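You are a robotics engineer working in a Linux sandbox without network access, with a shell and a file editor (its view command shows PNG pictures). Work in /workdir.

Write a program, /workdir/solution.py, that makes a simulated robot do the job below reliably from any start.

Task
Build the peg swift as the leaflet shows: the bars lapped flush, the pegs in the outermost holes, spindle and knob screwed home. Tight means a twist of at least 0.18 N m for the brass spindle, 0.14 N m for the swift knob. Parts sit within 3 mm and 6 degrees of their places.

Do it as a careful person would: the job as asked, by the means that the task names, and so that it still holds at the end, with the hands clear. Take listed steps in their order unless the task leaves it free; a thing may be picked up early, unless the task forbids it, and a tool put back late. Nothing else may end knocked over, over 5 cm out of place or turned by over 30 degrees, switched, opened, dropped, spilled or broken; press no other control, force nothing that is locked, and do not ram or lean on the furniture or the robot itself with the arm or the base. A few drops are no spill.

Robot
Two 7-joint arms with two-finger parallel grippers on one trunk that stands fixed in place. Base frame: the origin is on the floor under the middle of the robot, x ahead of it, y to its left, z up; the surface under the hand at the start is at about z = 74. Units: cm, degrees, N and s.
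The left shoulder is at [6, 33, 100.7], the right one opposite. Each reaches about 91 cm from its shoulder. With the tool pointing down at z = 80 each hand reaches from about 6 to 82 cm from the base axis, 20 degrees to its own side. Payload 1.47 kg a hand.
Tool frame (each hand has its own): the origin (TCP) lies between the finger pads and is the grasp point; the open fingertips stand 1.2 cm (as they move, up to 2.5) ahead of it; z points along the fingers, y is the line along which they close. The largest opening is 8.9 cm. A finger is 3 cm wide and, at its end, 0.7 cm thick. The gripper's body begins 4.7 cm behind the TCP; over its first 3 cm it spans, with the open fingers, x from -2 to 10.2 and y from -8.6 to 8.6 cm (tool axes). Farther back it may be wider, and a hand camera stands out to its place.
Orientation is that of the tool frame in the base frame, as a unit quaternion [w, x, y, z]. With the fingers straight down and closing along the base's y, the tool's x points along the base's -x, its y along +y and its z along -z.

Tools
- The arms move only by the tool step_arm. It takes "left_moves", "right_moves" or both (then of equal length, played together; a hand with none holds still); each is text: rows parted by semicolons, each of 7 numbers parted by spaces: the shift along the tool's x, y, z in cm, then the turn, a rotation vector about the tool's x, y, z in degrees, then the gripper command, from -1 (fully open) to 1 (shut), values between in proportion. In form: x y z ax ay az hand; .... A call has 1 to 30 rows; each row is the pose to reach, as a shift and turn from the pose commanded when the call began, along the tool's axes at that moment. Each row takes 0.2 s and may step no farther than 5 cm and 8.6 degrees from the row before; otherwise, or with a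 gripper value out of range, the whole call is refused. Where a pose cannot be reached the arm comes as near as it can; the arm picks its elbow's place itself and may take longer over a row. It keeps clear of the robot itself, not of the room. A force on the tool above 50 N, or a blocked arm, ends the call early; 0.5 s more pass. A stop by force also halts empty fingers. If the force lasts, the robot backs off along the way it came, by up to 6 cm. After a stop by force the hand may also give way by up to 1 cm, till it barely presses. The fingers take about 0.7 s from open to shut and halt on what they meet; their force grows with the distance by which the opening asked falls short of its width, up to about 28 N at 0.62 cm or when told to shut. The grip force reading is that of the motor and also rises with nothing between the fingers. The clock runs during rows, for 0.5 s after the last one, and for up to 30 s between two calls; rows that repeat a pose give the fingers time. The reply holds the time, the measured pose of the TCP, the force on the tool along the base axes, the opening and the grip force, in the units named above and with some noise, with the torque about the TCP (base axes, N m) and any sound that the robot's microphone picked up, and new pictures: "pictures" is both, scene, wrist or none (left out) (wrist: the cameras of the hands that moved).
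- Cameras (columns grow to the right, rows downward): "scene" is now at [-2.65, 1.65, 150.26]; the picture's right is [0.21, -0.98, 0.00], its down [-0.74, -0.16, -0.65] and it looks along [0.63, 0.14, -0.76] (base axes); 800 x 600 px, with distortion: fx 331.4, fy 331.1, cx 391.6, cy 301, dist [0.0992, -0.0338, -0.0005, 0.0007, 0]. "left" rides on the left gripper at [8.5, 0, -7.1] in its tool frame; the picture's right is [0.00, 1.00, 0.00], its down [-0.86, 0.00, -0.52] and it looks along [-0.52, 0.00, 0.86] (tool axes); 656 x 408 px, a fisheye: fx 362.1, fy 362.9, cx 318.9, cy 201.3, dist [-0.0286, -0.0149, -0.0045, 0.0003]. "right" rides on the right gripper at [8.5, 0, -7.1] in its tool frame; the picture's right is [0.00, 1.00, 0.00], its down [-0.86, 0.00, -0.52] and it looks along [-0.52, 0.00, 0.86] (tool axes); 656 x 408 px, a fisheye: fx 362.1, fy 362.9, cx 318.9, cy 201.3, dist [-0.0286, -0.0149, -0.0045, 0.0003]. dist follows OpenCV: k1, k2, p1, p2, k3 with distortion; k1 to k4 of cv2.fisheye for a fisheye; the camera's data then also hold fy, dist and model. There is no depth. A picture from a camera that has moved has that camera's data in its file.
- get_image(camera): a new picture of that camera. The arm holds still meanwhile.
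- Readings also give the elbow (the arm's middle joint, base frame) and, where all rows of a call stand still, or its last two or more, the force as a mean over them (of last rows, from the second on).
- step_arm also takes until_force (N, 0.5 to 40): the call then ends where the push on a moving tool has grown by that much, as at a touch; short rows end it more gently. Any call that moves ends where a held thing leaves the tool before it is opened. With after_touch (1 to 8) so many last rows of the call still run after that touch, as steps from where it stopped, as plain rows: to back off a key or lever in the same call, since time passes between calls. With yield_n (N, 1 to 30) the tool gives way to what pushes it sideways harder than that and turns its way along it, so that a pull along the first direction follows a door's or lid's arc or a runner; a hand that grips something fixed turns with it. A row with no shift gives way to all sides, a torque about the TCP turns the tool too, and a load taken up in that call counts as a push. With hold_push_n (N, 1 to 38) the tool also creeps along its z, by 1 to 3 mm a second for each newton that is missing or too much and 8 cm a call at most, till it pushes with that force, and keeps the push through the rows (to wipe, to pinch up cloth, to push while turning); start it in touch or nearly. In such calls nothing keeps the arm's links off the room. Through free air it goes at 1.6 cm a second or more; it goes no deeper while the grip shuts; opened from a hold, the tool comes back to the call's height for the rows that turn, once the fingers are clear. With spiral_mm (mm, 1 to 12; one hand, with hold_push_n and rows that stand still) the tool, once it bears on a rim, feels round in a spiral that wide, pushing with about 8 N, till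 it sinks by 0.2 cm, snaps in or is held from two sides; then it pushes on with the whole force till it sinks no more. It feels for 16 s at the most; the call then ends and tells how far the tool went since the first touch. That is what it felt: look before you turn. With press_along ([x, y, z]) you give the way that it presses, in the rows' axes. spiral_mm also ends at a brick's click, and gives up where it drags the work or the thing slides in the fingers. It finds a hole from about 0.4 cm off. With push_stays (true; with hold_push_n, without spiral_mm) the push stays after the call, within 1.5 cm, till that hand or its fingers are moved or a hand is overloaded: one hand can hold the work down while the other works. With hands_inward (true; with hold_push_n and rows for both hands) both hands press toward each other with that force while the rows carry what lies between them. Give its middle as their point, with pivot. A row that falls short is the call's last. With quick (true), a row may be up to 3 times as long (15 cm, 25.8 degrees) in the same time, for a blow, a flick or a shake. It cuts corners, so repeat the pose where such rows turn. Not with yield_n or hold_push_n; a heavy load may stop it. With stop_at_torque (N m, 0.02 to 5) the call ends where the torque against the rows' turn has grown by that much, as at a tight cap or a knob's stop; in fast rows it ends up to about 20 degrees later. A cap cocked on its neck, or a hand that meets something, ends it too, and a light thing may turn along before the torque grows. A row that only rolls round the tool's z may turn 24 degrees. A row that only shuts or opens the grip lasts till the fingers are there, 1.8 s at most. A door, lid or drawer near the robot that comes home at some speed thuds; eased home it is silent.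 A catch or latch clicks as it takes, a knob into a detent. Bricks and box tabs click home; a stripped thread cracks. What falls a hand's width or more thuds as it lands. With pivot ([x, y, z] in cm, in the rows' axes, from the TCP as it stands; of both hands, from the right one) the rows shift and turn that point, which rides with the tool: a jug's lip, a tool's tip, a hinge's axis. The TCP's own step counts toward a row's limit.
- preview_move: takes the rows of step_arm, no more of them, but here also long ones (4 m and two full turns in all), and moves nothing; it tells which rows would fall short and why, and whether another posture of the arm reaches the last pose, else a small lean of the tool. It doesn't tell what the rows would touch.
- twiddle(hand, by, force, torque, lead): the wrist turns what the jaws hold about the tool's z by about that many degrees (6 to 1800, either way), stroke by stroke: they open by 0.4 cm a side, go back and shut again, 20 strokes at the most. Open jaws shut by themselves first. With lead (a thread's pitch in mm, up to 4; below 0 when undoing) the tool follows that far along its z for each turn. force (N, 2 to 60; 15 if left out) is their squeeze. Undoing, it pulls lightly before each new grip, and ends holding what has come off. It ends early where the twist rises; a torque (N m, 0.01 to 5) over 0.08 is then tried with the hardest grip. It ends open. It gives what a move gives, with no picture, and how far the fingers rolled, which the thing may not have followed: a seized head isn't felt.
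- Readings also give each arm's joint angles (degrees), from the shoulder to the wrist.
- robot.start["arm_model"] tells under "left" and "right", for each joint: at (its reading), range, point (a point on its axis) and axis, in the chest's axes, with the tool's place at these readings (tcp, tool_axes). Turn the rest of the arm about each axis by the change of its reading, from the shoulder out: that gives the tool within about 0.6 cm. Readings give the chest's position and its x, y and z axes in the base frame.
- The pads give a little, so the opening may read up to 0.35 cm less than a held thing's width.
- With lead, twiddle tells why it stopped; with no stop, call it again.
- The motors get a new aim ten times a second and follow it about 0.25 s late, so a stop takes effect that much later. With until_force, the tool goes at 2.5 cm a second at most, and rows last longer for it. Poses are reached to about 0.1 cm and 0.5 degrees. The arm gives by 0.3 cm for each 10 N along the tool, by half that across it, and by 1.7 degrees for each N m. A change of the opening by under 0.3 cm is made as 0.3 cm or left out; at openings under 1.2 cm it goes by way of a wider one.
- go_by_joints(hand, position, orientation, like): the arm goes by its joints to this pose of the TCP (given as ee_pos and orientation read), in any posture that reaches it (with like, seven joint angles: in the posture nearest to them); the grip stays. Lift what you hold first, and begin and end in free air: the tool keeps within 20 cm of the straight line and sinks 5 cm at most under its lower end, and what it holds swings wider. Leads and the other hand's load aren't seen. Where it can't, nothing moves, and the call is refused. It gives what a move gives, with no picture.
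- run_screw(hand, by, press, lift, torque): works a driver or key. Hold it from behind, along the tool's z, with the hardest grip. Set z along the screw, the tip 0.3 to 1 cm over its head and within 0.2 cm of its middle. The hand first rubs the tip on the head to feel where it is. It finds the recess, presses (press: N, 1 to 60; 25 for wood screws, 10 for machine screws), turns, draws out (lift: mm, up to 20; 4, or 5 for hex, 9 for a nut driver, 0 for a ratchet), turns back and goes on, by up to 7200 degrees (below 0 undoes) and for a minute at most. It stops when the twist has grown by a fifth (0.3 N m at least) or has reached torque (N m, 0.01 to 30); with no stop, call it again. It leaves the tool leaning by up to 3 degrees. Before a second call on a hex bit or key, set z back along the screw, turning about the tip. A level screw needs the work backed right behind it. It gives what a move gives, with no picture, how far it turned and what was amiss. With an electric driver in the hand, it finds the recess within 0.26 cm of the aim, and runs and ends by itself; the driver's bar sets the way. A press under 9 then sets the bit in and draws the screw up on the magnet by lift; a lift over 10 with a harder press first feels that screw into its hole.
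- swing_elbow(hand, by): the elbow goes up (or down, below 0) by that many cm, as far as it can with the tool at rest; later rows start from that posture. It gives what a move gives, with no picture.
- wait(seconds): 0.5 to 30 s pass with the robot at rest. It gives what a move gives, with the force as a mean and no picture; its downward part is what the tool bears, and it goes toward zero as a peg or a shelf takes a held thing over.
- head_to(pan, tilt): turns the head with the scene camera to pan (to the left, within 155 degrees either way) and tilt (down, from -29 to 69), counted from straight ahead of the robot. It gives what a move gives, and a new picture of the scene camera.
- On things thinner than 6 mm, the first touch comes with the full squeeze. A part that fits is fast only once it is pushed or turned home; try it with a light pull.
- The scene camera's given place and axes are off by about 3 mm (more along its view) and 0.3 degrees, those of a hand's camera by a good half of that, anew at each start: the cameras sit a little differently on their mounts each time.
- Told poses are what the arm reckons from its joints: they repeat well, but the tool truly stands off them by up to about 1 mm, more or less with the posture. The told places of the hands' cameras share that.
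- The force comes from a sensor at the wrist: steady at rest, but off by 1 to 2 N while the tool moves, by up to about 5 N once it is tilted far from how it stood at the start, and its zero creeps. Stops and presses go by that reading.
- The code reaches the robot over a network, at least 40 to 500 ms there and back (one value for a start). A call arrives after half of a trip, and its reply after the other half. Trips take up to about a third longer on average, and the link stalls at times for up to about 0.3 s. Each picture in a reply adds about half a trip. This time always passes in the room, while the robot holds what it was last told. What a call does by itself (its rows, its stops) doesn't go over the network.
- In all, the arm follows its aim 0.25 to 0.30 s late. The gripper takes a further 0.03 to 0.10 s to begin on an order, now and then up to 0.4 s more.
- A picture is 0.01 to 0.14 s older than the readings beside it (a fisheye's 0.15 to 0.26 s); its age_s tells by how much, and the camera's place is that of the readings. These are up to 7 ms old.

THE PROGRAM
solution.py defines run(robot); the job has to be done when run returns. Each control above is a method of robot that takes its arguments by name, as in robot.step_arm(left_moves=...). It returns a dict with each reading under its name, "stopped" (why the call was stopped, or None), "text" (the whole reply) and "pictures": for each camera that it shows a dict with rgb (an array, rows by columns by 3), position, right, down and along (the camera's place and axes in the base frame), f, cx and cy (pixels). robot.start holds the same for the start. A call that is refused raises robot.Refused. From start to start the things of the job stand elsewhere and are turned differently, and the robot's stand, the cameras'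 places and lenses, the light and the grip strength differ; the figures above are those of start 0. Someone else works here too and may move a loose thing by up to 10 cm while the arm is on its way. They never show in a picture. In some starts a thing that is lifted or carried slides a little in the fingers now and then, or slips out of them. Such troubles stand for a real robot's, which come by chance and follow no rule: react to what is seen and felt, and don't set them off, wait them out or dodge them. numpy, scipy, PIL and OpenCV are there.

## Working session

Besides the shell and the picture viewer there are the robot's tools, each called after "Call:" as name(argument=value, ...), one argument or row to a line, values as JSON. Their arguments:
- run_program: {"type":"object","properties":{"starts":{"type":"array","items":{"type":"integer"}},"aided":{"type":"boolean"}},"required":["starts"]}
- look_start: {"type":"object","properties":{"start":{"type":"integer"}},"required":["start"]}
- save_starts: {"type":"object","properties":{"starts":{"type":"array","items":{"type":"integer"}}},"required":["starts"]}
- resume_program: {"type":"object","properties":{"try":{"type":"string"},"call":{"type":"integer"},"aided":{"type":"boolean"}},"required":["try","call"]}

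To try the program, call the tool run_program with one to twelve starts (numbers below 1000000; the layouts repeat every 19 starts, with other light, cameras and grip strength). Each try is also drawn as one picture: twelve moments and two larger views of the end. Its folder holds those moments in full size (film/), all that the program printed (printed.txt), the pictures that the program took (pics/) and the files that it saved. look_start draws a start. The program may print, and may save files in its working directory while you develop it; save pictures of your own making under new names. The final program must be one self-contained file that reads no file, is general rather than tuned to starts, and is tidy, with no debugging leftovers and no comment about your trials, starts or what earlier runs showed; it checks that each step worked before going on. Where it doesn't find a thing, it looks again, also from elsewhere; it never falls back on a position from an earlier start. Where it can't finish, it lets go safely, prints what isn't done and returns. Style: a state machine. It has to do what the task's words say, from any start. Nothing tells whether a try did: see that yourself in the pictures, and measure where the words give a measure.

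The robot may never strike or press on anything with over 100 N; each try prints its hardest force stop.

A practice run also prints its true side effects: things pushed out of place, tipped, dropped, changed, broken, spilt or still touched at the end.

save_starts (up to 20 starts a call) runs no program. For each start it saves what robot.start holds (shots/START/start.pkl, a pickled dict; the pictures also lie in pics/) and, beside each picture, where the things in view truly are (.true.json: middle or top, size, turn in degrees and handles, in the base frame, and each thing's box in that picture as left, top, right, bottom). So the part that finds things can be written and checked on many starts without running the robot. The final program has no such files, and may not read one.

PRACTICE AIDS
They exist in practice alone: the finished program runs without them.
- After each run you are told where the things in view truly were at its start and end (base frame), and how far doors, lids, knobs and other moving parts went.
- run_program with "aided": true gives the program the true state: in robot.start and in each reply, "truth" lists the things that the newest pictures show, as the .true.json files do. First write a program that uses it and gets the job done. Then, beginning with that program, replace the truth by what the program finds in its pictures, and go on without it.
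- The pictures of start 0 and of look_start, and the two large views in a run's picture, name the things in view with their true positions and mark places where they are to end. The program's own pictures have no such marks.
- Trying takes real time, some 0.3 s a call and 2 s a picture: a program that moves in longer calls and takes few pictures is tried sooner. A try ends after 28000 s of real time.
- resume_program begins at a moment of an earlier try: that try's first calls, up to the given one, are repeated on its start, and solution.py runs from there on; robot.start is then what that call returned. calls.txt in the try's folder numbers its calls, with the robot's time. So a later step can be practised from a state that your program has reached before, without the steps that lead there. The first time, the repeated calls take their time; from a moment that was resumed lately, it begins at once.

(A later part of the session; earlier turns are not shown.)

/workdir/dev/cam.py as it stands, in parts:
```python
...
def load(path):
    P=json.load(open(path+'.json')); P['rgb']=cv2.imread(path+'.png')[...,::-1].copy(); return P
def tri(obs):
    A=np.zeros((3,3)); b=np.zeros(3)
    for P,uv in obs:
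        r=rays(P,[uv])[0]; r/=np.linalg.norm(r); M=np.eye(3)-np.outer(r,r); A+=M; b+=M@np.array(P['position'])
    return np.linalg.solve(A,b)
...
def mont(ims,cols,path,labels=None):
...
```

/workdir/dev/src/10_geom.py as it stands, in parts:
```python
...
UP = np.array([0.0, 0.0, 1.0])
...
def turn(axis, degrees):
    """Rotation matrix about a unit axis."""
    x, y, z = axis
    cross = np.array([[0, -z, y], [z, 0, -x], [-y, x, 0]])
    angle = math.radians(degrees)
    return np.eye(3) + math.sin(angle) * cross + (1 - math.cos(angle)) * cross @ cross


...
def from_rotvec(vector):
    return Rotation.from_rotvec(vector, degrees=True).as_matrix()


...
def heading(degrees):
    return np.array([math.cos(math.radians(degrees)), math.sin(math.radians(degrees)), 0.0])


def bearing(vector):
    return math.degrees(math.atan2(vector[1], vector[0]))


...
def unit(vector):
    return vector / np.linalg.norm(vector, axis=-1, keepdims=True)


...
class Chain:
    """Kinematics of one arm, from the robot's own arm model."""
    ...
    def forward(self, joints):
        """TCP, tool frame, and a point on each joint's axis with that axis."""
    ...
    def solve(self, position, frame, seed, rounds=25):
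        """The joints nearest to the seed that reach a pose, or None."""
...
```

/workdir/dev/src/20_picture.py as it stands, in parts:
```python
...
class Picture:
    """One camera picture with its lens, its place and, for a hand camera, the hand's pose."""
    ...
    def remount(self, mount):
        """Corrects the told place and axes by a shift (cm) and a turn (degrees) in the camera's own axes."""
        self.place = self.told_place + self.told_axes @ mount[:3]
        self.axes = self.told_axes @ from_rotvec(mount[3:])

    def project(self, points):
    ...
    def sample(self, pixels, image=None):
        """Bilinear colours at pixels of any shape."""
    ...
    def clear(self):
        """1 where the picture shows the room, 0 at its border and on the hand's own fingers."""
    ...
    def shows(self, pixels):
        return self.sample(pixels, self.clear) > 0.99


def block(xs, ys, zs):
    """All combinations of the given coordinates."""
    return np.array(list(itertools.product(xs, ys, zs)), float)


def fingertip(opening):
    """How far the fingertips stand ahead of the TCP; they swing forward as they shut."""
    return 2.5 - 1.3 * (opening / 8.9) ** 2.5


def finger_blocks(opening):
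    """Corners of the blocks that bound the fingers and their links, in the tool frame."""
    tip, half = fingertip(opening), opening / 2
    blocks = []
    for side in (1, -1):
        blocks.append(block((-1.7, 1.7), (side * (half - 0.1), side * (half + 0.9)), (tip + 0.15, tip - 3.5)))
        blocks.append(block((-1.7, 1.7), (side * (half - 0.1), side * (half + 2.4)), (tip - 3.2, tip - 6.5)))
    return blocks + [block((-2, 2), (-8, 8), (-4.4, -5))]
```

```bash
cd /workdir; python3 - <<'EOF'
import re
s=open('dev/src/20_picture.py').read()
s=s.replace("return 2.5 - 1.3 * (opening / 8.9) ** 2.5","return math.sqrt(5.5 ** 2 - ((opening - 1.7) / 2) ** 2) - 3.0")
open('dev/src/20_picture.py','w').write(s)
EOF
cat > dev/env.py <<'EOF'
import glob,pickle,json,types,sys,os
import numpy as np
np.set_printoptions(precision=2,suppress=True,linewidth=170)
_src=''.join(open(f).read() for f in sorted(glob.glob('/workdir/dev/src/*.py')))
open('/tmp/_all.py','w').write(_src)
exec(compile(_src,'/tmp/_all.py','exec'))
sys.path.insert(0,'/workdir/dev')
from cam import mont,save,top as topview,load as loadraw
def snapload(path,mount=None):
    P,h=pickle.load(open(path,'rb'))
    if h is None: return Picture(P)
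    return Picture(P,types.SimpleNamespace(mount=np.zeros(6) if mount is None else mount,**h))
def u8(pic,flip=False):
    i=np.clip(pic.rgb,0,255).astype(np.uint8); return i[::-1,::-1].copy() if flip else i
EOF
cat > /tmp/t.py <<'EOF'
exec(open('/workdir/dev/env.py').read())
st,log=pickle.load(open('runs/008_start8/log.pkl','rb'))
ch={h:Chain(st['arm_model'][h],st['chest position'],st['chest axes']) for h in('left','right')}
prev=st
for name,kw,o in log:
    if 'left_ee_pos' not in o: continue
    if name=='step_arm':
        h='left' if 'left_moves' in kw else 'right'
        rows=np.array([[float(v) for v in r.split()] for r in kw[h+'_moves'].split(';')])
        if len(rows)>3 and not o['stopped']:
            q=np.array(prev[h+'_joint angles']); p0,R0,_,_=ch[h].forward(q)
            for r in rows:
                q2=ch[h].solve(p0+R0@r[:3],R0@from_rotvec(r[3:6]),q)
                if q2 is None: break
                q=q2
            qa=np.array(o[h+'_joint angles'])
            print(h[0],len(rows),qa,np.round(q-qa,0),'fk %.2f'%np.linalg.norm(ch[h].forward(qa)[0]-o[h+'_ee_pos']),'%.1f'%(o['clock']-prev['clock']))
    prev=o
ims=[]
for i in range(6):
    p=snapload(f'runs/008_start8/g{i}.pkl'); im=u8(p); im=(255*(im/255)**.6).astype(np.uint8)
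    c,_=cv2.findContours(p.clear.astype(np.uint8),cv2.RETR_LIST,cv2.CHAIN_APPROX_NONE); cv2.drawContours(im,c,-1,(255,0,0),1); ims.append(im[140:])
mont(ims,2,'/tmp/a.png')
EOF
python3 /tmp/t.py
```

```text
l 11 [-18.1   0.6  29.3 119.2  -0.3  60.1 -78.5] [-3.  0.  3. -0. -0.  0.  0.] fk 0.02 3.7
l 7 [ -18.1    9.5   29.9  125.6   -6.4   46.7 -119.4] [-1. -0.  1.  1. -0. -1.  0.] fk 0.04 3.0
l 13 [-10.    8.4  21.3 126.4  -3.9  45.5 -30.9] [-1.  0.  1. -0. -1.  0.  0.] fk 0.01 3.8
l 13 [ -2.2   8.3  13.6 126.1  -2.8  45.8  58.1] [-1. -0.  1.  0. -0.  0.  0.] fk 0.07 3.6
l 11 [  3.9   8.2   7.4 126.1  -1.5  45.8 132.3] [-1. -0.  1.  0. -0.  0. -0.] fk 0.07 3.3
l 5 [  2.8   0.2   8.4 117.9  -0.4  61.8 101.4] [-0.  0.  0. -0.  0.  0. -0.] fk 0.03 2.1
l 13 [  2.8   0.3   8.2 117.8   0.2  61.9  10.7] [-0. -0.  0. -0. -0.  0.  0.] fk 0.05 3.7
l 13 [  2.8   0.5   8.3 117.6   0.   62.1 -79.1] [-0. -0.  0.  0. -0. -0.  0.] fk 0.07 3.7
l 8 [  3.   -2.7   6.  143.2  51.7  22.4 -81.5] [-0. -0.  0.  0. -0.  0.  0.] fk 0.08 2.7
l 8 [ -5.4  27.7   1.7  97.5  -1.1  55.1 -93.4] [ 4. -0. -4.  1.  2. -0. -1.] fk 0.07 2.7
l 13 [  6.2  25.  -12.   95.5   6.   60.   -7.9] [ 1.  0. -1. -0.  0.  0. -0.] fk 0.07 3.7
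l 13 [ 17.5  29.8 -25.5  98.   15.2  55.4  76.3] [ 0.  0. -1. -0.  0.  0. -0.] fk 0.02 3.7
l 8 [ 41.3  37.1 -20.7  85.3  14.   60.1 108. ] [-1. -0.  2.  0. -1. -0.  0.] fk 0.05 2.7
l 13 [28.8 34.  -3.9 84.5  2.4 61.5 24.4] [ 0.  0. -1. -0.  1.  0. -0.] fk 0.05 3.7
l 13 [ 16.1  36.2  12.6  85.1  -8.5  59.9 -59.5] [ 0. -0. -1.  0.  0. -0.  0.] fk 0.04 3.7
l 13 [   3.9   38.9   29.2   84.9  -20.3   61.5 -142.7] [ 0. -0. -0.  0.  0. -0.  0.] fk 0.07 3.8
l 13 [ 23.4  30.8  16.6  87.2  -9.5  63.2 -47.8] [ 0.  0. -0. -0.  0.  0. -0.] fk 0.04 3.7
l 4 [ 27.1  31.2  14.6 108.3 -11.3  41.8 -41.8] [-1.  0.  1. -0. -1.  0.  1.] fk 0.07 1.9
l 7 [ 13.6   1.3  15.4 113.2  -0.4  65.5 -60.8] [-0.  0.  0.  0. -0. -0. -0.] fk 0.10 2.2
r 12 [-28.2   5.   48.7 112.5  -4.1  64.4 -27.9] [-4.  0.  4.  0. -0. -0.  1.] fk 0.04 3.9
r 15 [ -35.5   29.    56.6  108.1  -28.4   58.  -116.5] [ 2. -1. -2. -0.  2. -0. -1.] fk 0.04 3.8
r 13 [-20.9  22.6  39.  108.1 -17.   55.4 -34.6] [-1.  0.  1.  0. -1. -0.  1.] fk 0.06 3.7
r 13 [ -9.4  19.4  25.8 109.1 -10.6  53.7  51.7] [ 1.  0. -1. -0.  1. -0. -1.] fk 0.05 3.7
r 13 [  3.3  18.1  11.7 109.1  -4.4  53.3 137.5] [-1.  0.  2. -0. -1.  0.  0.] fk 0.01 3.7
r 15 [ -0.2  25.9  29.5  87.2 -13.2  70.5  51.1] [ 1. -0. -1.  0.  1. -0. -0.] fk 0.03 4.1
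r 5 [ -2.   33.3  27.9  98.  -28.1  39.9  30. ] [-1.  0.  1. -0. -0.  0. -0.] fk 0.03 1.9
r 11 [ -7.8  48.6  44.   76.2 -34.2  68.6 -51.3] [-1.  1.  2.  0. -1.  0.  1.] fk 0.04 3.4
r 5 [-15.5  31.9  52.4  84.1 -25.8  76.7 -51.4] [-0.  0.  0. -0.  0.  0.  0.] fk 0.05 2.1
r 5 [-26.5  39.5  47.5  74.3 -28.4  78.2 -69.8] [-0. -0. -0.  0.  0. -0. -0.] fk 0.05 1.8
r 13 [-22.6  25.7  33.7  91.5 -17.9  57.6  15.7] [-0.  0.  0. -0. -0.  0.  0.] fk 0.07 3.7
r 13 [ -8.4  32.4  18.7  75.3 -10.4  74.2 100.4] [ 0. -0. -0.  0.  0. -0. -0.] fk 0.05 3.7
```

View /tmp/a.png

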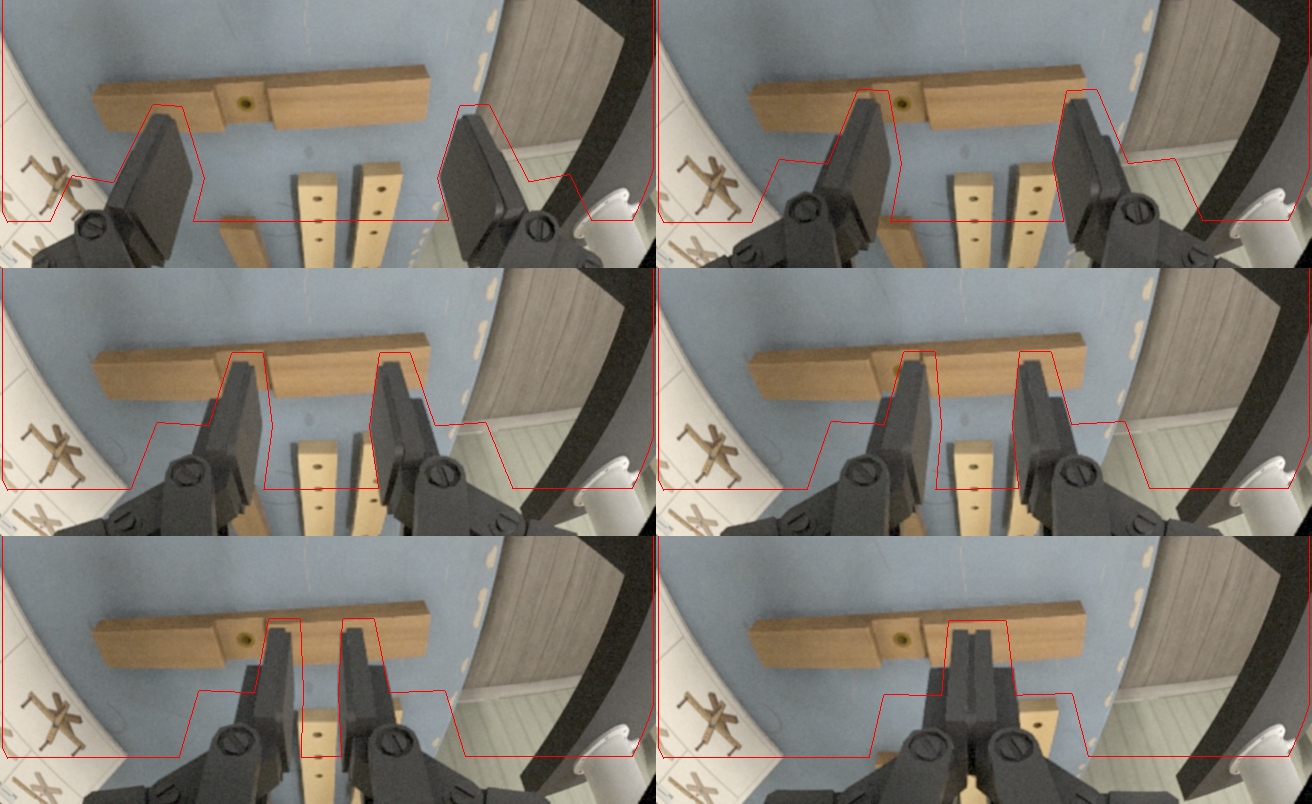

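```bash
cd /workdir; python3 - <<'EOF'
s=open('dev/src/20_picture.py').read()
s=s.replace("""        blocks.append(block((-1.7, 1.7), (side * (half - 0.1), side * (half + 0.9)), (tip + 0.15, tip - 3.5)))
        blocks.append(block((-1.7, 1.7), (side * (half - 0.1), side * (half + 2.4)), (tip - 3.2, tip - 6.5)))
    return blocks + [block((-2, 2), (-8, 8), (-4.4, -5))]""","""        for thick, front, back in ((0.95, -0.15, 2.5), (1.6, 1.9, 5), (2.4, 4.0, 7)):
            blocks.append(block((-1.7, 1.7), (side * (half - 0.1), side * (half + thick)), (tip - front, tip - back)))
    return blocks + [block((-2, 1.5), (-8, 8), (-4.6, -5))]""")
open('dev/src/20_picture.py','w').write(s)
EOF
cat > dev/src/25_fit.py <<'EOF'


# ---------------------------------------------------------------- fitting outlines to pictures
# An outline is an array of edge samples. Each has four rows: its point, the edge's direction, the
# direction out of the part, and the colour weights under which the part is brighter than what adjoins it.

WOOD_ON_TABLE = (0.7, 0.0, -0.7)
BRIGHTER = (0.6, 0.4, 0.0)
DARKER = (0.0, -0.4, -0.6)


def edge_samples(points, directions, outward, contrast):
    return np.stack(np.broadcast_arrays(points, directions, outward, contrast), 1).astype(float)


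def straight_edge(start, end, outward, contrast, spacing=0.5):
    start, end = np.array(start, float), np.array(end, float)
    count = max(2, round(np.linalg.norm(end - start) / spacing))
    points = start + (np.arange(count)[:, None] + 0.5) / count * (end - start)
    return edge_samples(points, unit(end - start), outward, contrast)


def round_edge(centre, radius, contrast, count=20, hole=False):
    angles = np.linspace(0, 2 * np.pi, count, endpoint=False)
    radial = np.stack([np.cos(angles), np.sin(angles), 0 * angles], 1)
    return edge_samples(centre + radius * radial, np.cross(UP, radial), -radial if hole else radial, contrast)


def lathe_outline(profile, eye, contrast):
    """The silhouette of a convex solid turned about z from (radius, height) pairs."""
    parts = []
    for (r0, z0), (r1, z1) in itertools.pairwise(profile):
        slope = (r1 - r0) / (z1 - z0)
        cosine = (r0 + slope * (eye[2] - z0)) / max(math.hypot(eye[0], eye[1]), 1e-6)
        if abs(cosine) < 1 and z1 - z0 > 0.4:
            for side in (1, -1):
                radial = heading(bearing(eye) + side * math.degrees(math.acos(cosine)))
                parts.append(straight_edge(r0 * radial + z0 * UP, r1 * radial + z1 * UP, radial, contrast, 0.2))
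    slopes = [None] + [(r1 - r0) / (z1 - z0) for (r0, z0), (r1, z1) in itertools.pairwise(profile)] + [None]
    for (radius, z), below, above in zip(profile, slopes, slopes[1:]):
        rim = round_edge(z * UP, radius, contrast, max(12, round(30 * radius)))
        sight = eye - rim[:, 0]
        facing = [(sight * (cap * UP if slope is None else rim[:, 2] - slope * UP)).sum(1) > 0
                  for slope, cap in ((below, -1), (above, 1))]
        rim[:, 2] = unit(rim[:, 0] - (profile[0][1] + profile[-1][1]) / 2 * UP)
        parts.append(rim[facing[0] != facing[1]])
    return np.concatenate(parts)


def find_edges(picture, outline, frame, origin, reach):
    """Searches across each sample for its edge.

    Returns the samples in view, each with the pixel found, the image normal and whether the edge was plain.
    """
    points = outline[:, 0] @ frame.T + origin
    pixels = picture.project(points)
    along = unit(picture.project(points + 0.01 * outline[:, 1] @ frame.T) - pixels + 1e-9)
    normal = along[:, ::-1] * (1, -1)
    outward = picture.project(points + 0.01 * outline[:, 2] @ frame.T) - pixels
    normal *= np.where((normal * outward).sum(1) < 0, -1, 1)[:, None]
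    seen = picture.shows(pixels + 2 * normal) & picture.shows(pixels - 2 * normal)
    outline, pixels, along, normal = outline[seen], pixels[seen], along[seen], normal[seen]
    if not len(outline):
        return outline[:, 0], pixels, normal, np.zeros(0, bool)
    offsets = np.arange(-reach - 1.5, reach + 1.6, 0.5)
    comb = pixels[:, None] + offsets[:, None] * normal[:, None]
    colours = sum(picture.sample(comb + shift * along[:, None]) for shift in (-1, 0, 1)) / 3
    profile = (colours * outline[:, None, 3]).sum(2)
    drop = (profile[:, :-4] - profile[:, 4:]) * picture.shows(comb[:, 2:-2])
    offsets, rows = offsets[2:-2], np.arange(len(drop))
    best = 1 + np.argmax((drop * (1 - 0.3 * (offsets / reach) ** 2))[:, 1:-1], 1)
    before, peak, after = drop[rows, best - 1], drop[rows, best], drop[rows, best + 1]
    bend = np.maximum(2 * peak - before - after, 1e-6)
    offset = offsets[best] + np.clip(0.25 * (after - before) / bend, -0.5, 0.5)
    plain = (peak > max(3.0, 0.25 * np.median(peak))) & (np.abs(offset) < reach + 0.4)
    return outline[:, 0], pixels + offset[:, None] * normal, normal, plain


def fit(pictures, outline, posed, guess, spread, reaches=(8, 4, 2, 2)):
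    """Adjusts parameters till a part's outline lies on the edges in the pictures.

    outline(eye) gives the samples seen from an eye in the part's frame; posed(parameters, picture) gives the
    part's frame and origin. Returns the parameters and the share of the samples in view that found their edge.
    """
    guess, spread = np.array(guess, float), np.array(spread, float)
    parameters, share = guess, 0.0
    for reach in reaches:
        matches, in_view = [], 0
        for picture in pictures:
            frame, origin = posed(parameters, picture)
            samples = outline(frame.T @ (picture.place - origin))
            points, pixels, normal, plain = find_edges(picture, samples, frame, origin, reach)
            matches.append((picture, points[plain], pixels[plain], normal[plain]))
            in_view += len(plain)
        if sum(len(match[1]) for match in matches) < 10:
            return parameters, 0.0

        def misses(values):
            found = []
            for picture, points, pixels, normal in matches:
                frame, origin = posed(values, picture)
                found.append(((picture.project(points @ frame.T + origin) - pixels) * normal).sum(1))
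            return np.concatenate(found)

        def costs(values):
            miss, scale = misses(values), 0.25 * reach
            return np.r_[np.sign(miss) * scale * np.sqrt(np.log1p((miss / scale) ** 2)), 0.5 * (values - guess) / spread]

        parameters = optimize.least_squares(costs, parameters, x_scale=spread, max_nfev=15, ftol=1e-4).x
        share = float((np.abs(misses(parameters)) < 1.0).sum() / in_view)
    return parameters, share
EOF
cat >> dev/env.py <<'EOF'
def draw(pic,outline,frame,origin,scale=1,crop=None,gamma=.75,found=False):
    im=(255*(np.clip(pic.rgb,0,255)/255)**gamma).astype(np.uint8)
    o=outline(frame.T@(pic.place-origin)); uv=pic.project(o[:,0]@frame.T+origin)
    x0=y0=0
    if crop:
        c=np.median(uv,0); x0=int(np.clip(c[0]-crop[0]/2,0,im.shape[1]-crop[0])); y0=int(np.clip(c[1]-crop[1]/2,0,im.shape[0]-crop[1])); im=im[y0:y0+crop[1],x0:x0+crop[0]]
    im=cv2.resize(im,None,fx=scale,fy=scale,interpolation=cv2.INTER_CUBIC)
    for p,ok in zip(uv,pic.shows(uv)):
        cv2.circle(im,tuple(np.round(((p-(x0,y0)+.5)*scale-.5)*16).astype(int).tolist()),14,(0,255,0) if ok else (255,0,0),-1,cv2.LINE_AA,4)
    return im
EOF
cat > /tmp/t.py <<'EOF'
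exec(open('/workdir/dev/env.py').read())
def bar(L,W,H,up,holes,rh,rc,edges=True,hl=True):
    def f(eye):
        parts=[]
        if edges:
          for s in (1,-1):
            z=0 if s*eye[1]>W/2 else H
            for e in (1,-1):
                parts.append(straight_edge((e*(W/2+.6),s*W/2,z),(e*(L/2-.3),s*W/2,z),(0,s,0),WOOD_ON_TABLE))
            z=0 if s*eye[0]>L/2 else H
            parts.append(straight_edge((s*L/2,-W/2+.3,z),(s*L/2,W/2-.3,z),(s,0,0),WOOD_ON_TABLE,.3))
        if hl:
          for x in holes:
            for s in (1,-1): parts.append(round_edge((s*x,0,H),rh,BRIGHTER,hole=True))
          parts.append(round_edge((0,0,H/2 if up else H),rc,BRIGHTER,hole=True))
        return np.concatenate(parts)
    return f
names='cl0 cl1 cl2 cl3 ch0 ch1 ch2 ct0'.split()
pics=[snapload(f'runs/008_start8/{n}.pkl') for n in names]
def posed(p,pic):
    pic.remount(p[4:]); return turn(UP,p[3]),p[:3]
for nm,g,up in (('B',[55.3,36,74,90],False),('A',[48.5,34.5,74,90],True)):
    o=bar(42,3.4,1.8,up,(11,15,19),.45,.5)
    p,sh=fit(pics,o,posed,g+[0]*6,[2,2,1,5,.2,.2,.2,.2,.2,.2],(16,8,4,2,2)); print(nm,p,sh)
    o2=bar(42,3.4,1.8,up,(11,15,19),.45,.5,edges=False)
    p,sh=fit(pics,o2,posed,list(p[:4])+[0]*6,[2,2,1,5,.2,.2,.2,.2,.2,.2],(4,2,2)); print(nm,np.round(p,3).tolist(),sh)
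    for pic,n in zip(pics,names):
        pic.remount(p[4:])
        q,sh=fit([pic],o2,lambda q,_:(turn(UP,q[2]),np.r_[q[:2],p[2]]),p[[0,1,3]],[1,1,2],(3,2)); print('  ',n,q-p[[0,1,3]],sh)
    if nm=='B': mont([draw(pic,o,*posed(p,pic)) for pic in pics[:4]],2,'/tmp/a.png')
EOF
time python3 /tmp/t.py
```

```text
B [54.75 35.87 73.94 90.8   0.19  0.07 -0.1   0.03  0.11 -0.1 ] 0.7430647291941875
B [54.793, 35.865, 73.913, 90.696, 0.188, 0.044, -0.113, -0.024, 0.115, -0.089] 0.9896602658788775
   cl0 [0.01 0.01 0.02] 0.9875
   cl1 [ 0.01 -0.   -0.1 ] 1.0
   cl2 [0.   0.   0.05] 1.0
   cl3 [ 0.02  0.   -0.11] 0.922077922077922
   ch0 [-0.01 -0.01  0.02] 1.0
   ch1 [-0.    0.01  0.02] 1.0
   ch2 [ 0.   -0.01 -0.03] 1.0
   ct0 [ 0.01  0.   -0.03] 0.9666666666666667
A [48.71 34.57 73.82 90.63  0.25 -0.05  0.02 -0.1  -0.13  0.34] 0.7132867132867133
A [48.67, 34.54, 73.926, 90.939, 0.204, 0.022, -0.101, -0.084, 0.07, -0.037] 0.9842632331902719
   cl0 [-0.02  0.01  0.14] 0.9375
   cl1 [-0.   -0.01 -0.06] 1.0
   cl2 [0.   0.01 0.07] 0.925
   cl3 [-0.02  0.   -0.03] 1.0
   ch0 [ 0.01 -0.02 -0.02] 1.0
   ch1 [0.   0.01 0.02] 1.0
   ch2 [ 0.   -0.   -0.01] 1.0
   ct0 [-0.    0.    0.01] 1.0
real	0m1.489s
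user	0m1.994s
sys	0m0.133s
```

View /tmp/a.png

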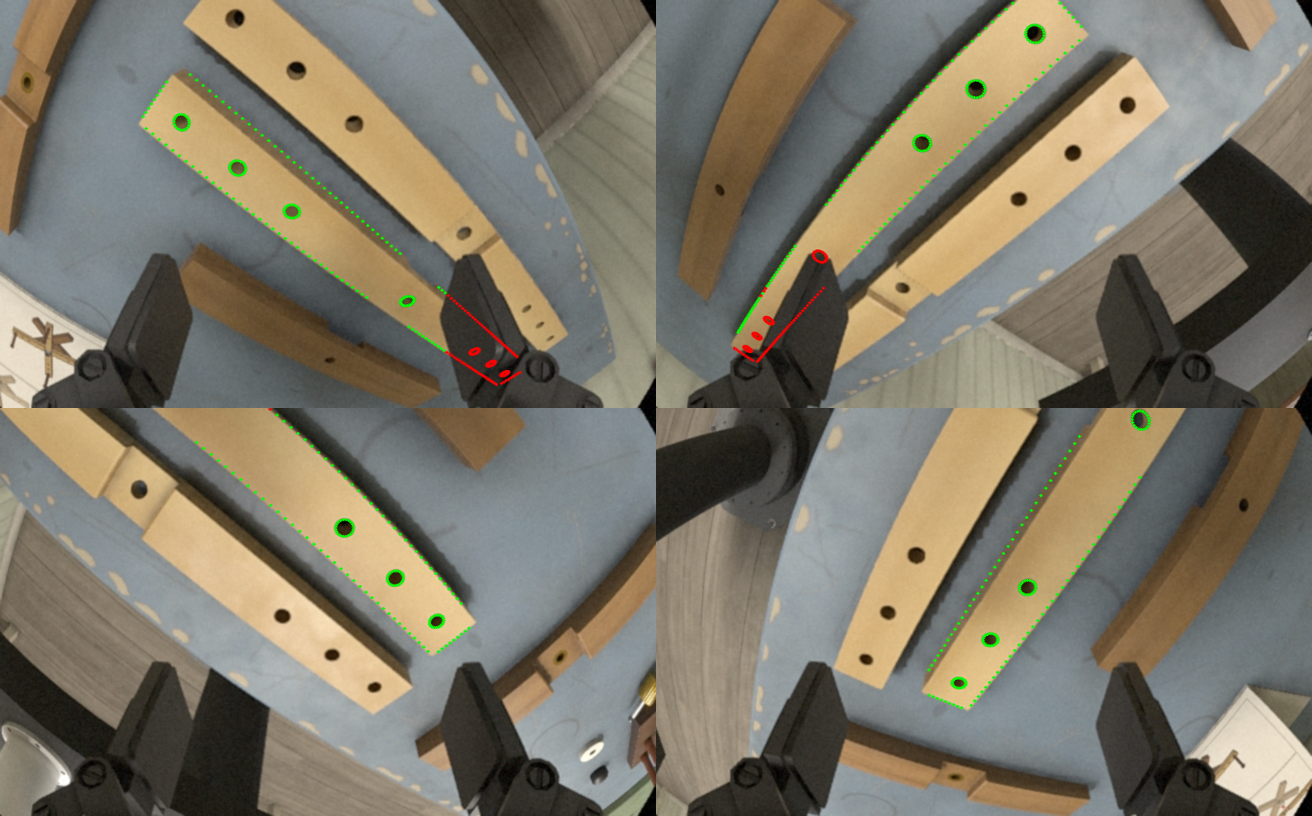

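```bash
cd /workdir; cat >> dev/env.py <<'EOF'
def fitdims(pics,shape,posed,guess,spread,nd,reaches=(8,4,2,2)):
    """shape(eye,dims): the last nd parameters are dimensions (outline counts must not depend on them)"""
    p=np.array(guess,float); guess=p.copy(); spread=np.array(spread,float)
    for reach in reaches:
        M=[]
        for pic in pics:
            f,o=posed(p,pic); eye=f.T@(pic.place-o); s=shape(eye,p[-nd:])
            D=[]
            for k in range(nd):
                d=p[-nd:].copy(); d[k]+=1e-5; s2=shape(eye,d); D.append((s2[:,0]-s[:,0])/1e-5)
            D=np.stack(D,-1)
            pts,px,n,ok=find_edges(pic,s,f,o,reach)
            idx=[np.where((s[:,0]==q).all(1))[0][0] for q in pts[ok]]
            M.append((pic,pts[ok],px[ok],n[ok],D[idx]))
        p0=p.copy()
        def mis(v):
            r=[]
            for pic,pts,px,n,D in M:
                f,o=posed(v,pic); r.append(((pic.project((pts+D@(v-p0)[-nd:])@f.T+o)-px)*n).sum(1))
            return np.concatenate(r)
        def c(v):
            m=mis(v); sc=.25*reach; return np.r_[np.sign(m)*sc*np.sqrt(np.log1p((m/sc)**2)),.5*(v-guess)/spread]
        p=optimize.least_squares(c,p,x_scale=spread).x
    m=mis(p); return p,(np.abs(m)<1).mean(),np.median(np.abs(m))
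EOF
cat > /tmp/t.py <<'EOF'
exec(open('/workdir/dev/env.py').read())
def bar(up,nh):
    def f(eye,d):
        L,W,H,rh,rc,Hn,h1,h2,h3,Wn=d
        parts=[]
        for s in (1,-1):
            z=0 if s*eye[1]>W/2 else H
            for e in (1,-1):
                parts.append(straight_edge((e*(W/2+.6),s*W/2,z),(e*(L/2-.3),s*W/2,z),(0,s,0),WOOD_ON_TABLE,(L/2-W/2-.9)/24))
            z=0 if s*eye[0]>L/2 else H
            parts.append(straight_edge((s*L/2,-W/2+.3,z),(s*L/2,W/2-.3,z),(s,0,0),WOOD_ON_TABLE,(W-.6)/10))
        if nh:
          for x in (h1,h2,h3):
            for s in (1,-1): parts.append(round_edge((s*x,0,H),rh,BRIGHTER,hole=True))
        parts.append(round_edge((0,0,Hn),rc,BRIGHTER,hole=True))
        return np.concatenate(parts)
    return f
ld=lambda s,m=None:[snapload(f'runs/008_start8/{n}.pkl',m) for n in s.split()]
def posed(p,pic):
    pic.remount(p[4:10]); return turn(UP,p[3]),p[:3]
pics=ld('cl0 cl1 cl2 cl3 ch0 ch1 ch2 ct0 g0 f0 f1 f2')
for nm,g,up in (('B',[54.8,35.87,74,90.7],False),('A',[48.67,34.54,74,90.9],True)):
    p,sh,md=fitdims(pics,bar(up,1),posed,g+[.19,.04,-.1,0,.1,-.1]+[42,3.4,1.7,.45,.5,.85 if up else 1.7,11,15,19,3.4],[2,2,1,5]+[.2]*6+[.5]*10,10,(4,3,2,2)); print(nm,np.round(p,3).tolist(),sh,md)
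m=p[4:10]
def posed2(p,pic): return turn(UP,p[3]),p[:3]
pics=ld('cl0 cl1 cl2 cl3 ch0 ch1 ch2 ct0 g0 f0 f1 f2 f3 f4 f5 f6',m)
for nm,g,up in (('fB',[63.8,37.3,74,92],False),('fA',[61,6.3,74,2],True)):
    p,sh,md=fitdims(pics,bar(up,0),posed2,g+[28,4,2.2,.45,.4,1.1 if up else 2.2,11,15,19,3.4],[2,2,1,5]+[.5]*10,10,(20,12,6,4,3,2,2)); print(nm,np.round(p,3).tolist(),sh,md)
pics=ld('r0 r1 r2 r3 s0 s1 s2 s3 p0 p1 p2')
mont([u8(p) for p in pics[4:10]],2,'/tmp/a.png')
EOF
time python3 /tmp/t.py
```

```text
B [54.797, 35.857, 74.008, 90.674, 0.189, 0.061, -0.103, 0.004, 0.1, -0.07, 41.969, 3.598, 1.729, 0.454, 0.533, 1.726, 10.983, 14.986, 18.989, 3.4] 0.9487970388648982 0.21307314551342854
A [48.678, 34.534, 74.006, 90.936, 0.212, 0.039, -0.086, -0.048, 0.043, -0.062, 41.979, 3.599, 1.735, 0.454, 0.536, 0.822, 10.988, 14.987, 18.983, 3.4] 0.9827012641383899 0.19899800574424026
fB [63.298, 36.677, 74.179, 92.895, 27.965, 4.0, 1.929, 0.45, 0.43, 1.93, 11.0, 15.0, 19.0, 3.4] 0.9930555555555556 0.2115327789210778
fA [60.603, 5.741, 74.206, 4.423, 27.992, 3.994, 1.893, 0.45, 0.395, 0.934, 11.0, 15.0, 19.0, 3.4] 0.9879414298018949 0.2419534998042577
real	0m4.842s
user	0m8.225s
sys	0m0.194s
```

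View /tmp/a.png

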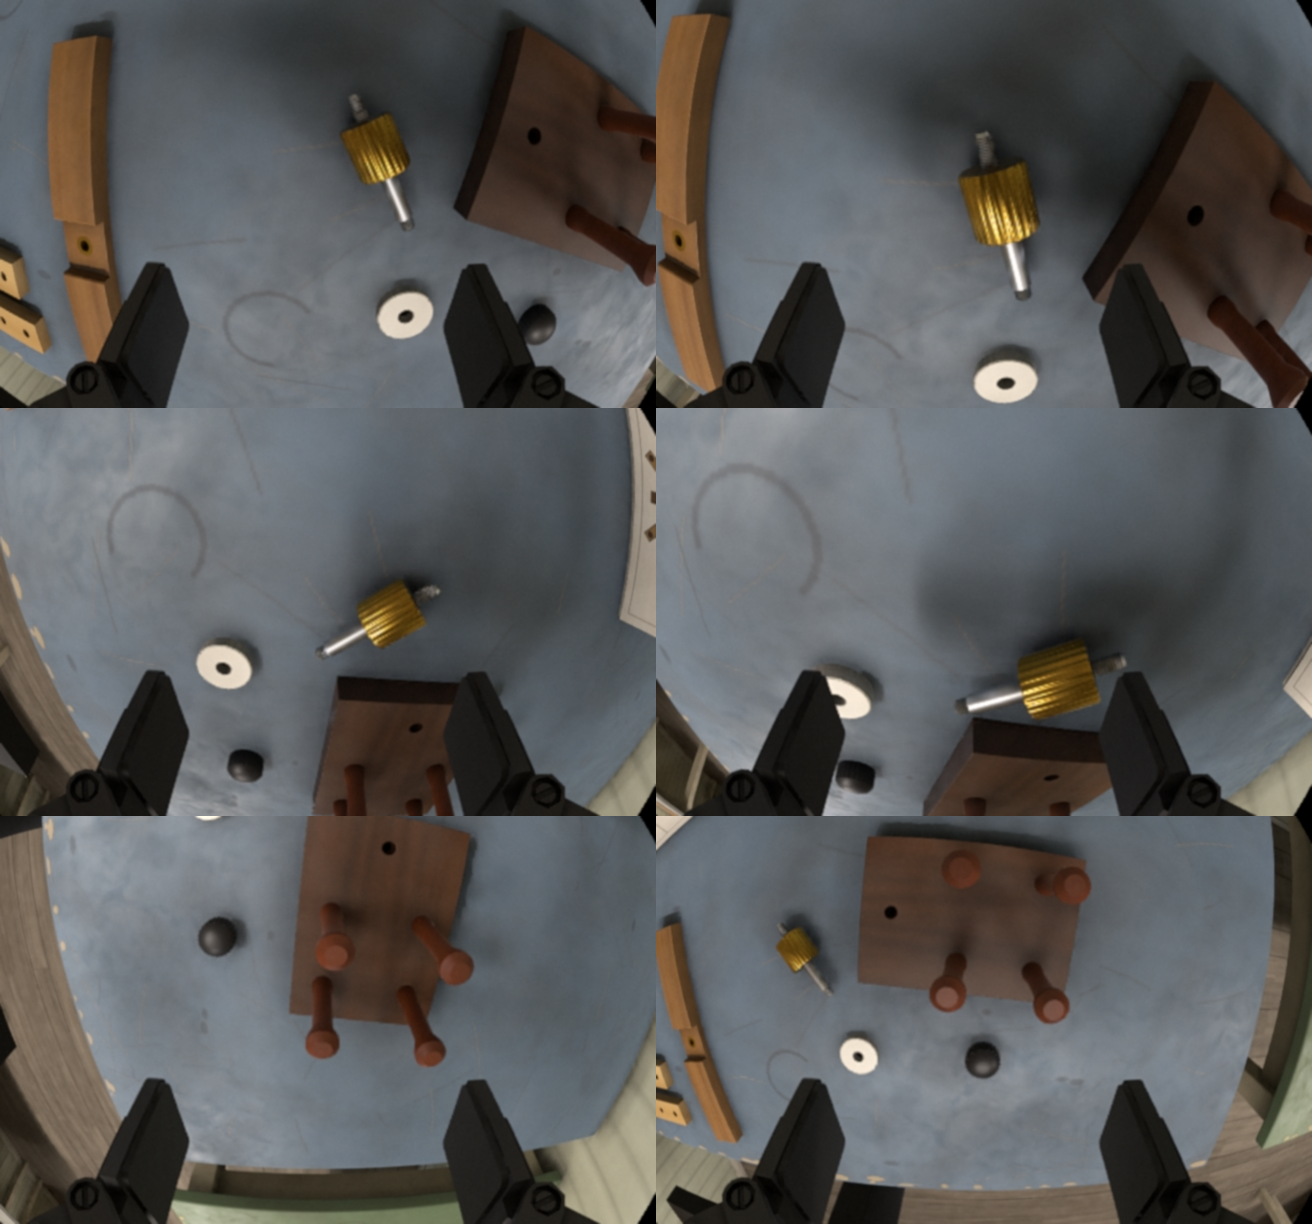

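```bash
cd /workdir; cat > /tmp/t.py <<'EOF'
exec(open('/workdir/dev/env.py').read())
ld=lambda s,m=None:[snapload(f'runs/008_start8/{n}.pkl',m) for n in s.split()]
import cam
def raw(n): return pickle.load(open(f'runs/008_start8/{n}.pkl','rb'))[0]
def T(*o): return cam.tri([(raw(n),(u%656,v%408)) for n,u,v in o])
w=T(('s0',405,316),('s1',1005,383),('s2',223,668),('p1',858,1056)); print(w)
k=T(('s0',538,324),('s2',245,766),('p0',217,937),('p1',982,1060)); print(k)
a=T(('s0',353,95),('s1',982,132),('s2',440,591),('s3',1127,660)); b=T(('s0',409,230),('s1',1024,299),('s2',316,655),('s3',955,707)); print(a,b,np.linalg.norm(a-b))
pics=ld('r0 r1 r2 r3 s0 s1 s2 s3 p0 p1 p2')
def posed(p,pic):
    pic.remount(p[3:9]); return np.eye(3),p[:3]
def wash(eye,d):
    return np.concatenate([lathe_outline([(d[0],0),(d[0],d[1])],eye,BRIGHTER),round_edge((0,0,d[1]),d[2],BRIGHTER,hole=True)])
def wash(eye,d,nom=(1.8,.9)):
    o=lathe_outline([(nom[0],0),(nom[0],nom[1])],eye,BRIGHTER); o[:,0]*=(d[0]/nom[0],d[0]/nom[0],d[1]/nom[1])
    return np.concatenate([o,round_edge((0,0,d[1]),d[2],BRIGHTER,hole=True)])
p,sh,md=fitdims(pics,wash,posed,[w[0],w[1],74]+[0]*6+[1.8,.9,.48],[1,1,.1]+[.2]*6+[.3]*3,3,(10,6,4,2,2)); print('washer',np.round(p,3).tolist(),sh,md)
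m=p[3:9]
pics=ld('r0 r1 r2 r3 s0 s1 s2 s3 p0 p1 p2',m)
def posed2(p,pic): return np.eye(3),p[:3]
nom=[(1.5,0),(1.5,1.4),(1.25,1.8),(.7,2.1)]
def knob(eye,d):
    o=lathe_outline(nom,eye,DARKER); r=np.hypot(o[:,0,0],o[:,0,1]); z=o[:,0,2].copy(); zs=[q[1] for q in nom]
    o[:,0,:2]*=(np.interp(z,zs,[d[0],d[0],d[1],d[2]])/r)[:,None]; o[:,0,2]=np.interp(z,zs,[0,d[3],d[4],d[5]]); return o
p,sh,md=fitdims(pics,knob,posed2,[k[0],k[1],73.95,1.5,1.25,.7,1.4,1.8,2.1],[1,1,.03]+[.3]*6,6,(10,6,4,2,2)); print('knob',np.round(p,3).tolist(),sh,md)
BR=(.4,.3,-.7)
def barrel(eye,d):
    o=lathe_outline([(1.5,-1.5),(1.5,1.5)],eye,BR); o[:,0]*=(d[0]/1.5,d[0]/1.5,d[1]/3); return o
def posed3(p,pic): return turn(UP,p[3])@turn((0,1,0),90+p[4]),p[:3]
c=a+(b-a)*.38
p,sh,md=fitdims(pics,barrel,posed3,[*c,bearing(b-a),0,1.5,3],[1,1,1,10,3,.3,.3],2,(10,6,4,2,2)); print('barrel',np.round(p,3).tolist(),sh,md)
F,O=posed3(p,0)
# unrolled views of the spindle
ims=[]
for pic in [pics[i] for i in (4,5,6,7)]:
    side=unit(np.cross(F[:,2],pic.place-O)); s,t=np.meshgrid(np.arange(-4.5,6.5,.0167),np.arange(-1.9,1.9,.0167))
    im=pic.sample(pic.project(O+s[...,None]*F[:,2]+t[...,None]*side)); im=(255*(np.clip(im,0,255)/255)**.7).astype(np.uint8)
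    for x in range(-4,7): im[::3,int((x+4.5)/.0167)]=(255,0,0)
    for y in (-.4,.4): im[int((y+1.9)/.0167),::6]=(0,255,0)
    ims.append(im)
# peg seen from the side
P=Picture(pickle.load(open('runs/005_start0/r2.pkl','rb'))[0])
for top in ([62.84,-16.64],[64.73,-22.22]):
    O=np.array([*top,74]); side=unit(np.cross(UP,P.place-O)); s,t=np.meshgrid(np.arange(1,12,.0167),np.arange(-1.9,1.9,.0167))
    im=P.sample(P.project(O+s[...,None]*UP+t[...,None]*side)); im=(255*(np.clip(im,0,255)/255)**.5).astype(np.uint8)
    for x in range(2,12): im[::3,int((x-1)/.0167)]=(255,255,0)
    for y in (-1,-.5,.5,1): im[int((y+1.9)/.0167),::6]=(0,255,0)
    ims.append(im)
mont(ims,2,'/tmp/a.png')
EOF
time python3 /tmp/t.py
```

```text
[ 59.8  -16.82  75.15]
[ 59.6  -28.55  75.12]
[ 72.8  -10.54  75.87] [ 65.9  -15.27  75.61] 8.365281004421524
washer [59.84, -16.957, 74.771, 0.222, -0.187, 0.536, -0.356, -0.229, -0.052, 1.872, 0.071, 0.513] 0.9901960784313726 0.19663676491026508
knob [59.633, -28.631, 74.01, 1.543, 1.23, 0.701, 1.316, 1.812, 1.923] 0.9664179104477612 0.2702070433331203
barrel [70.27, -12.37, 75.376, -144.605, 0.079, 1.442, 2.806] 0.8596491228070176 0.39955749767027593
real	0m2.330s
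user	0m2.202s
sys	0m0.178s
```

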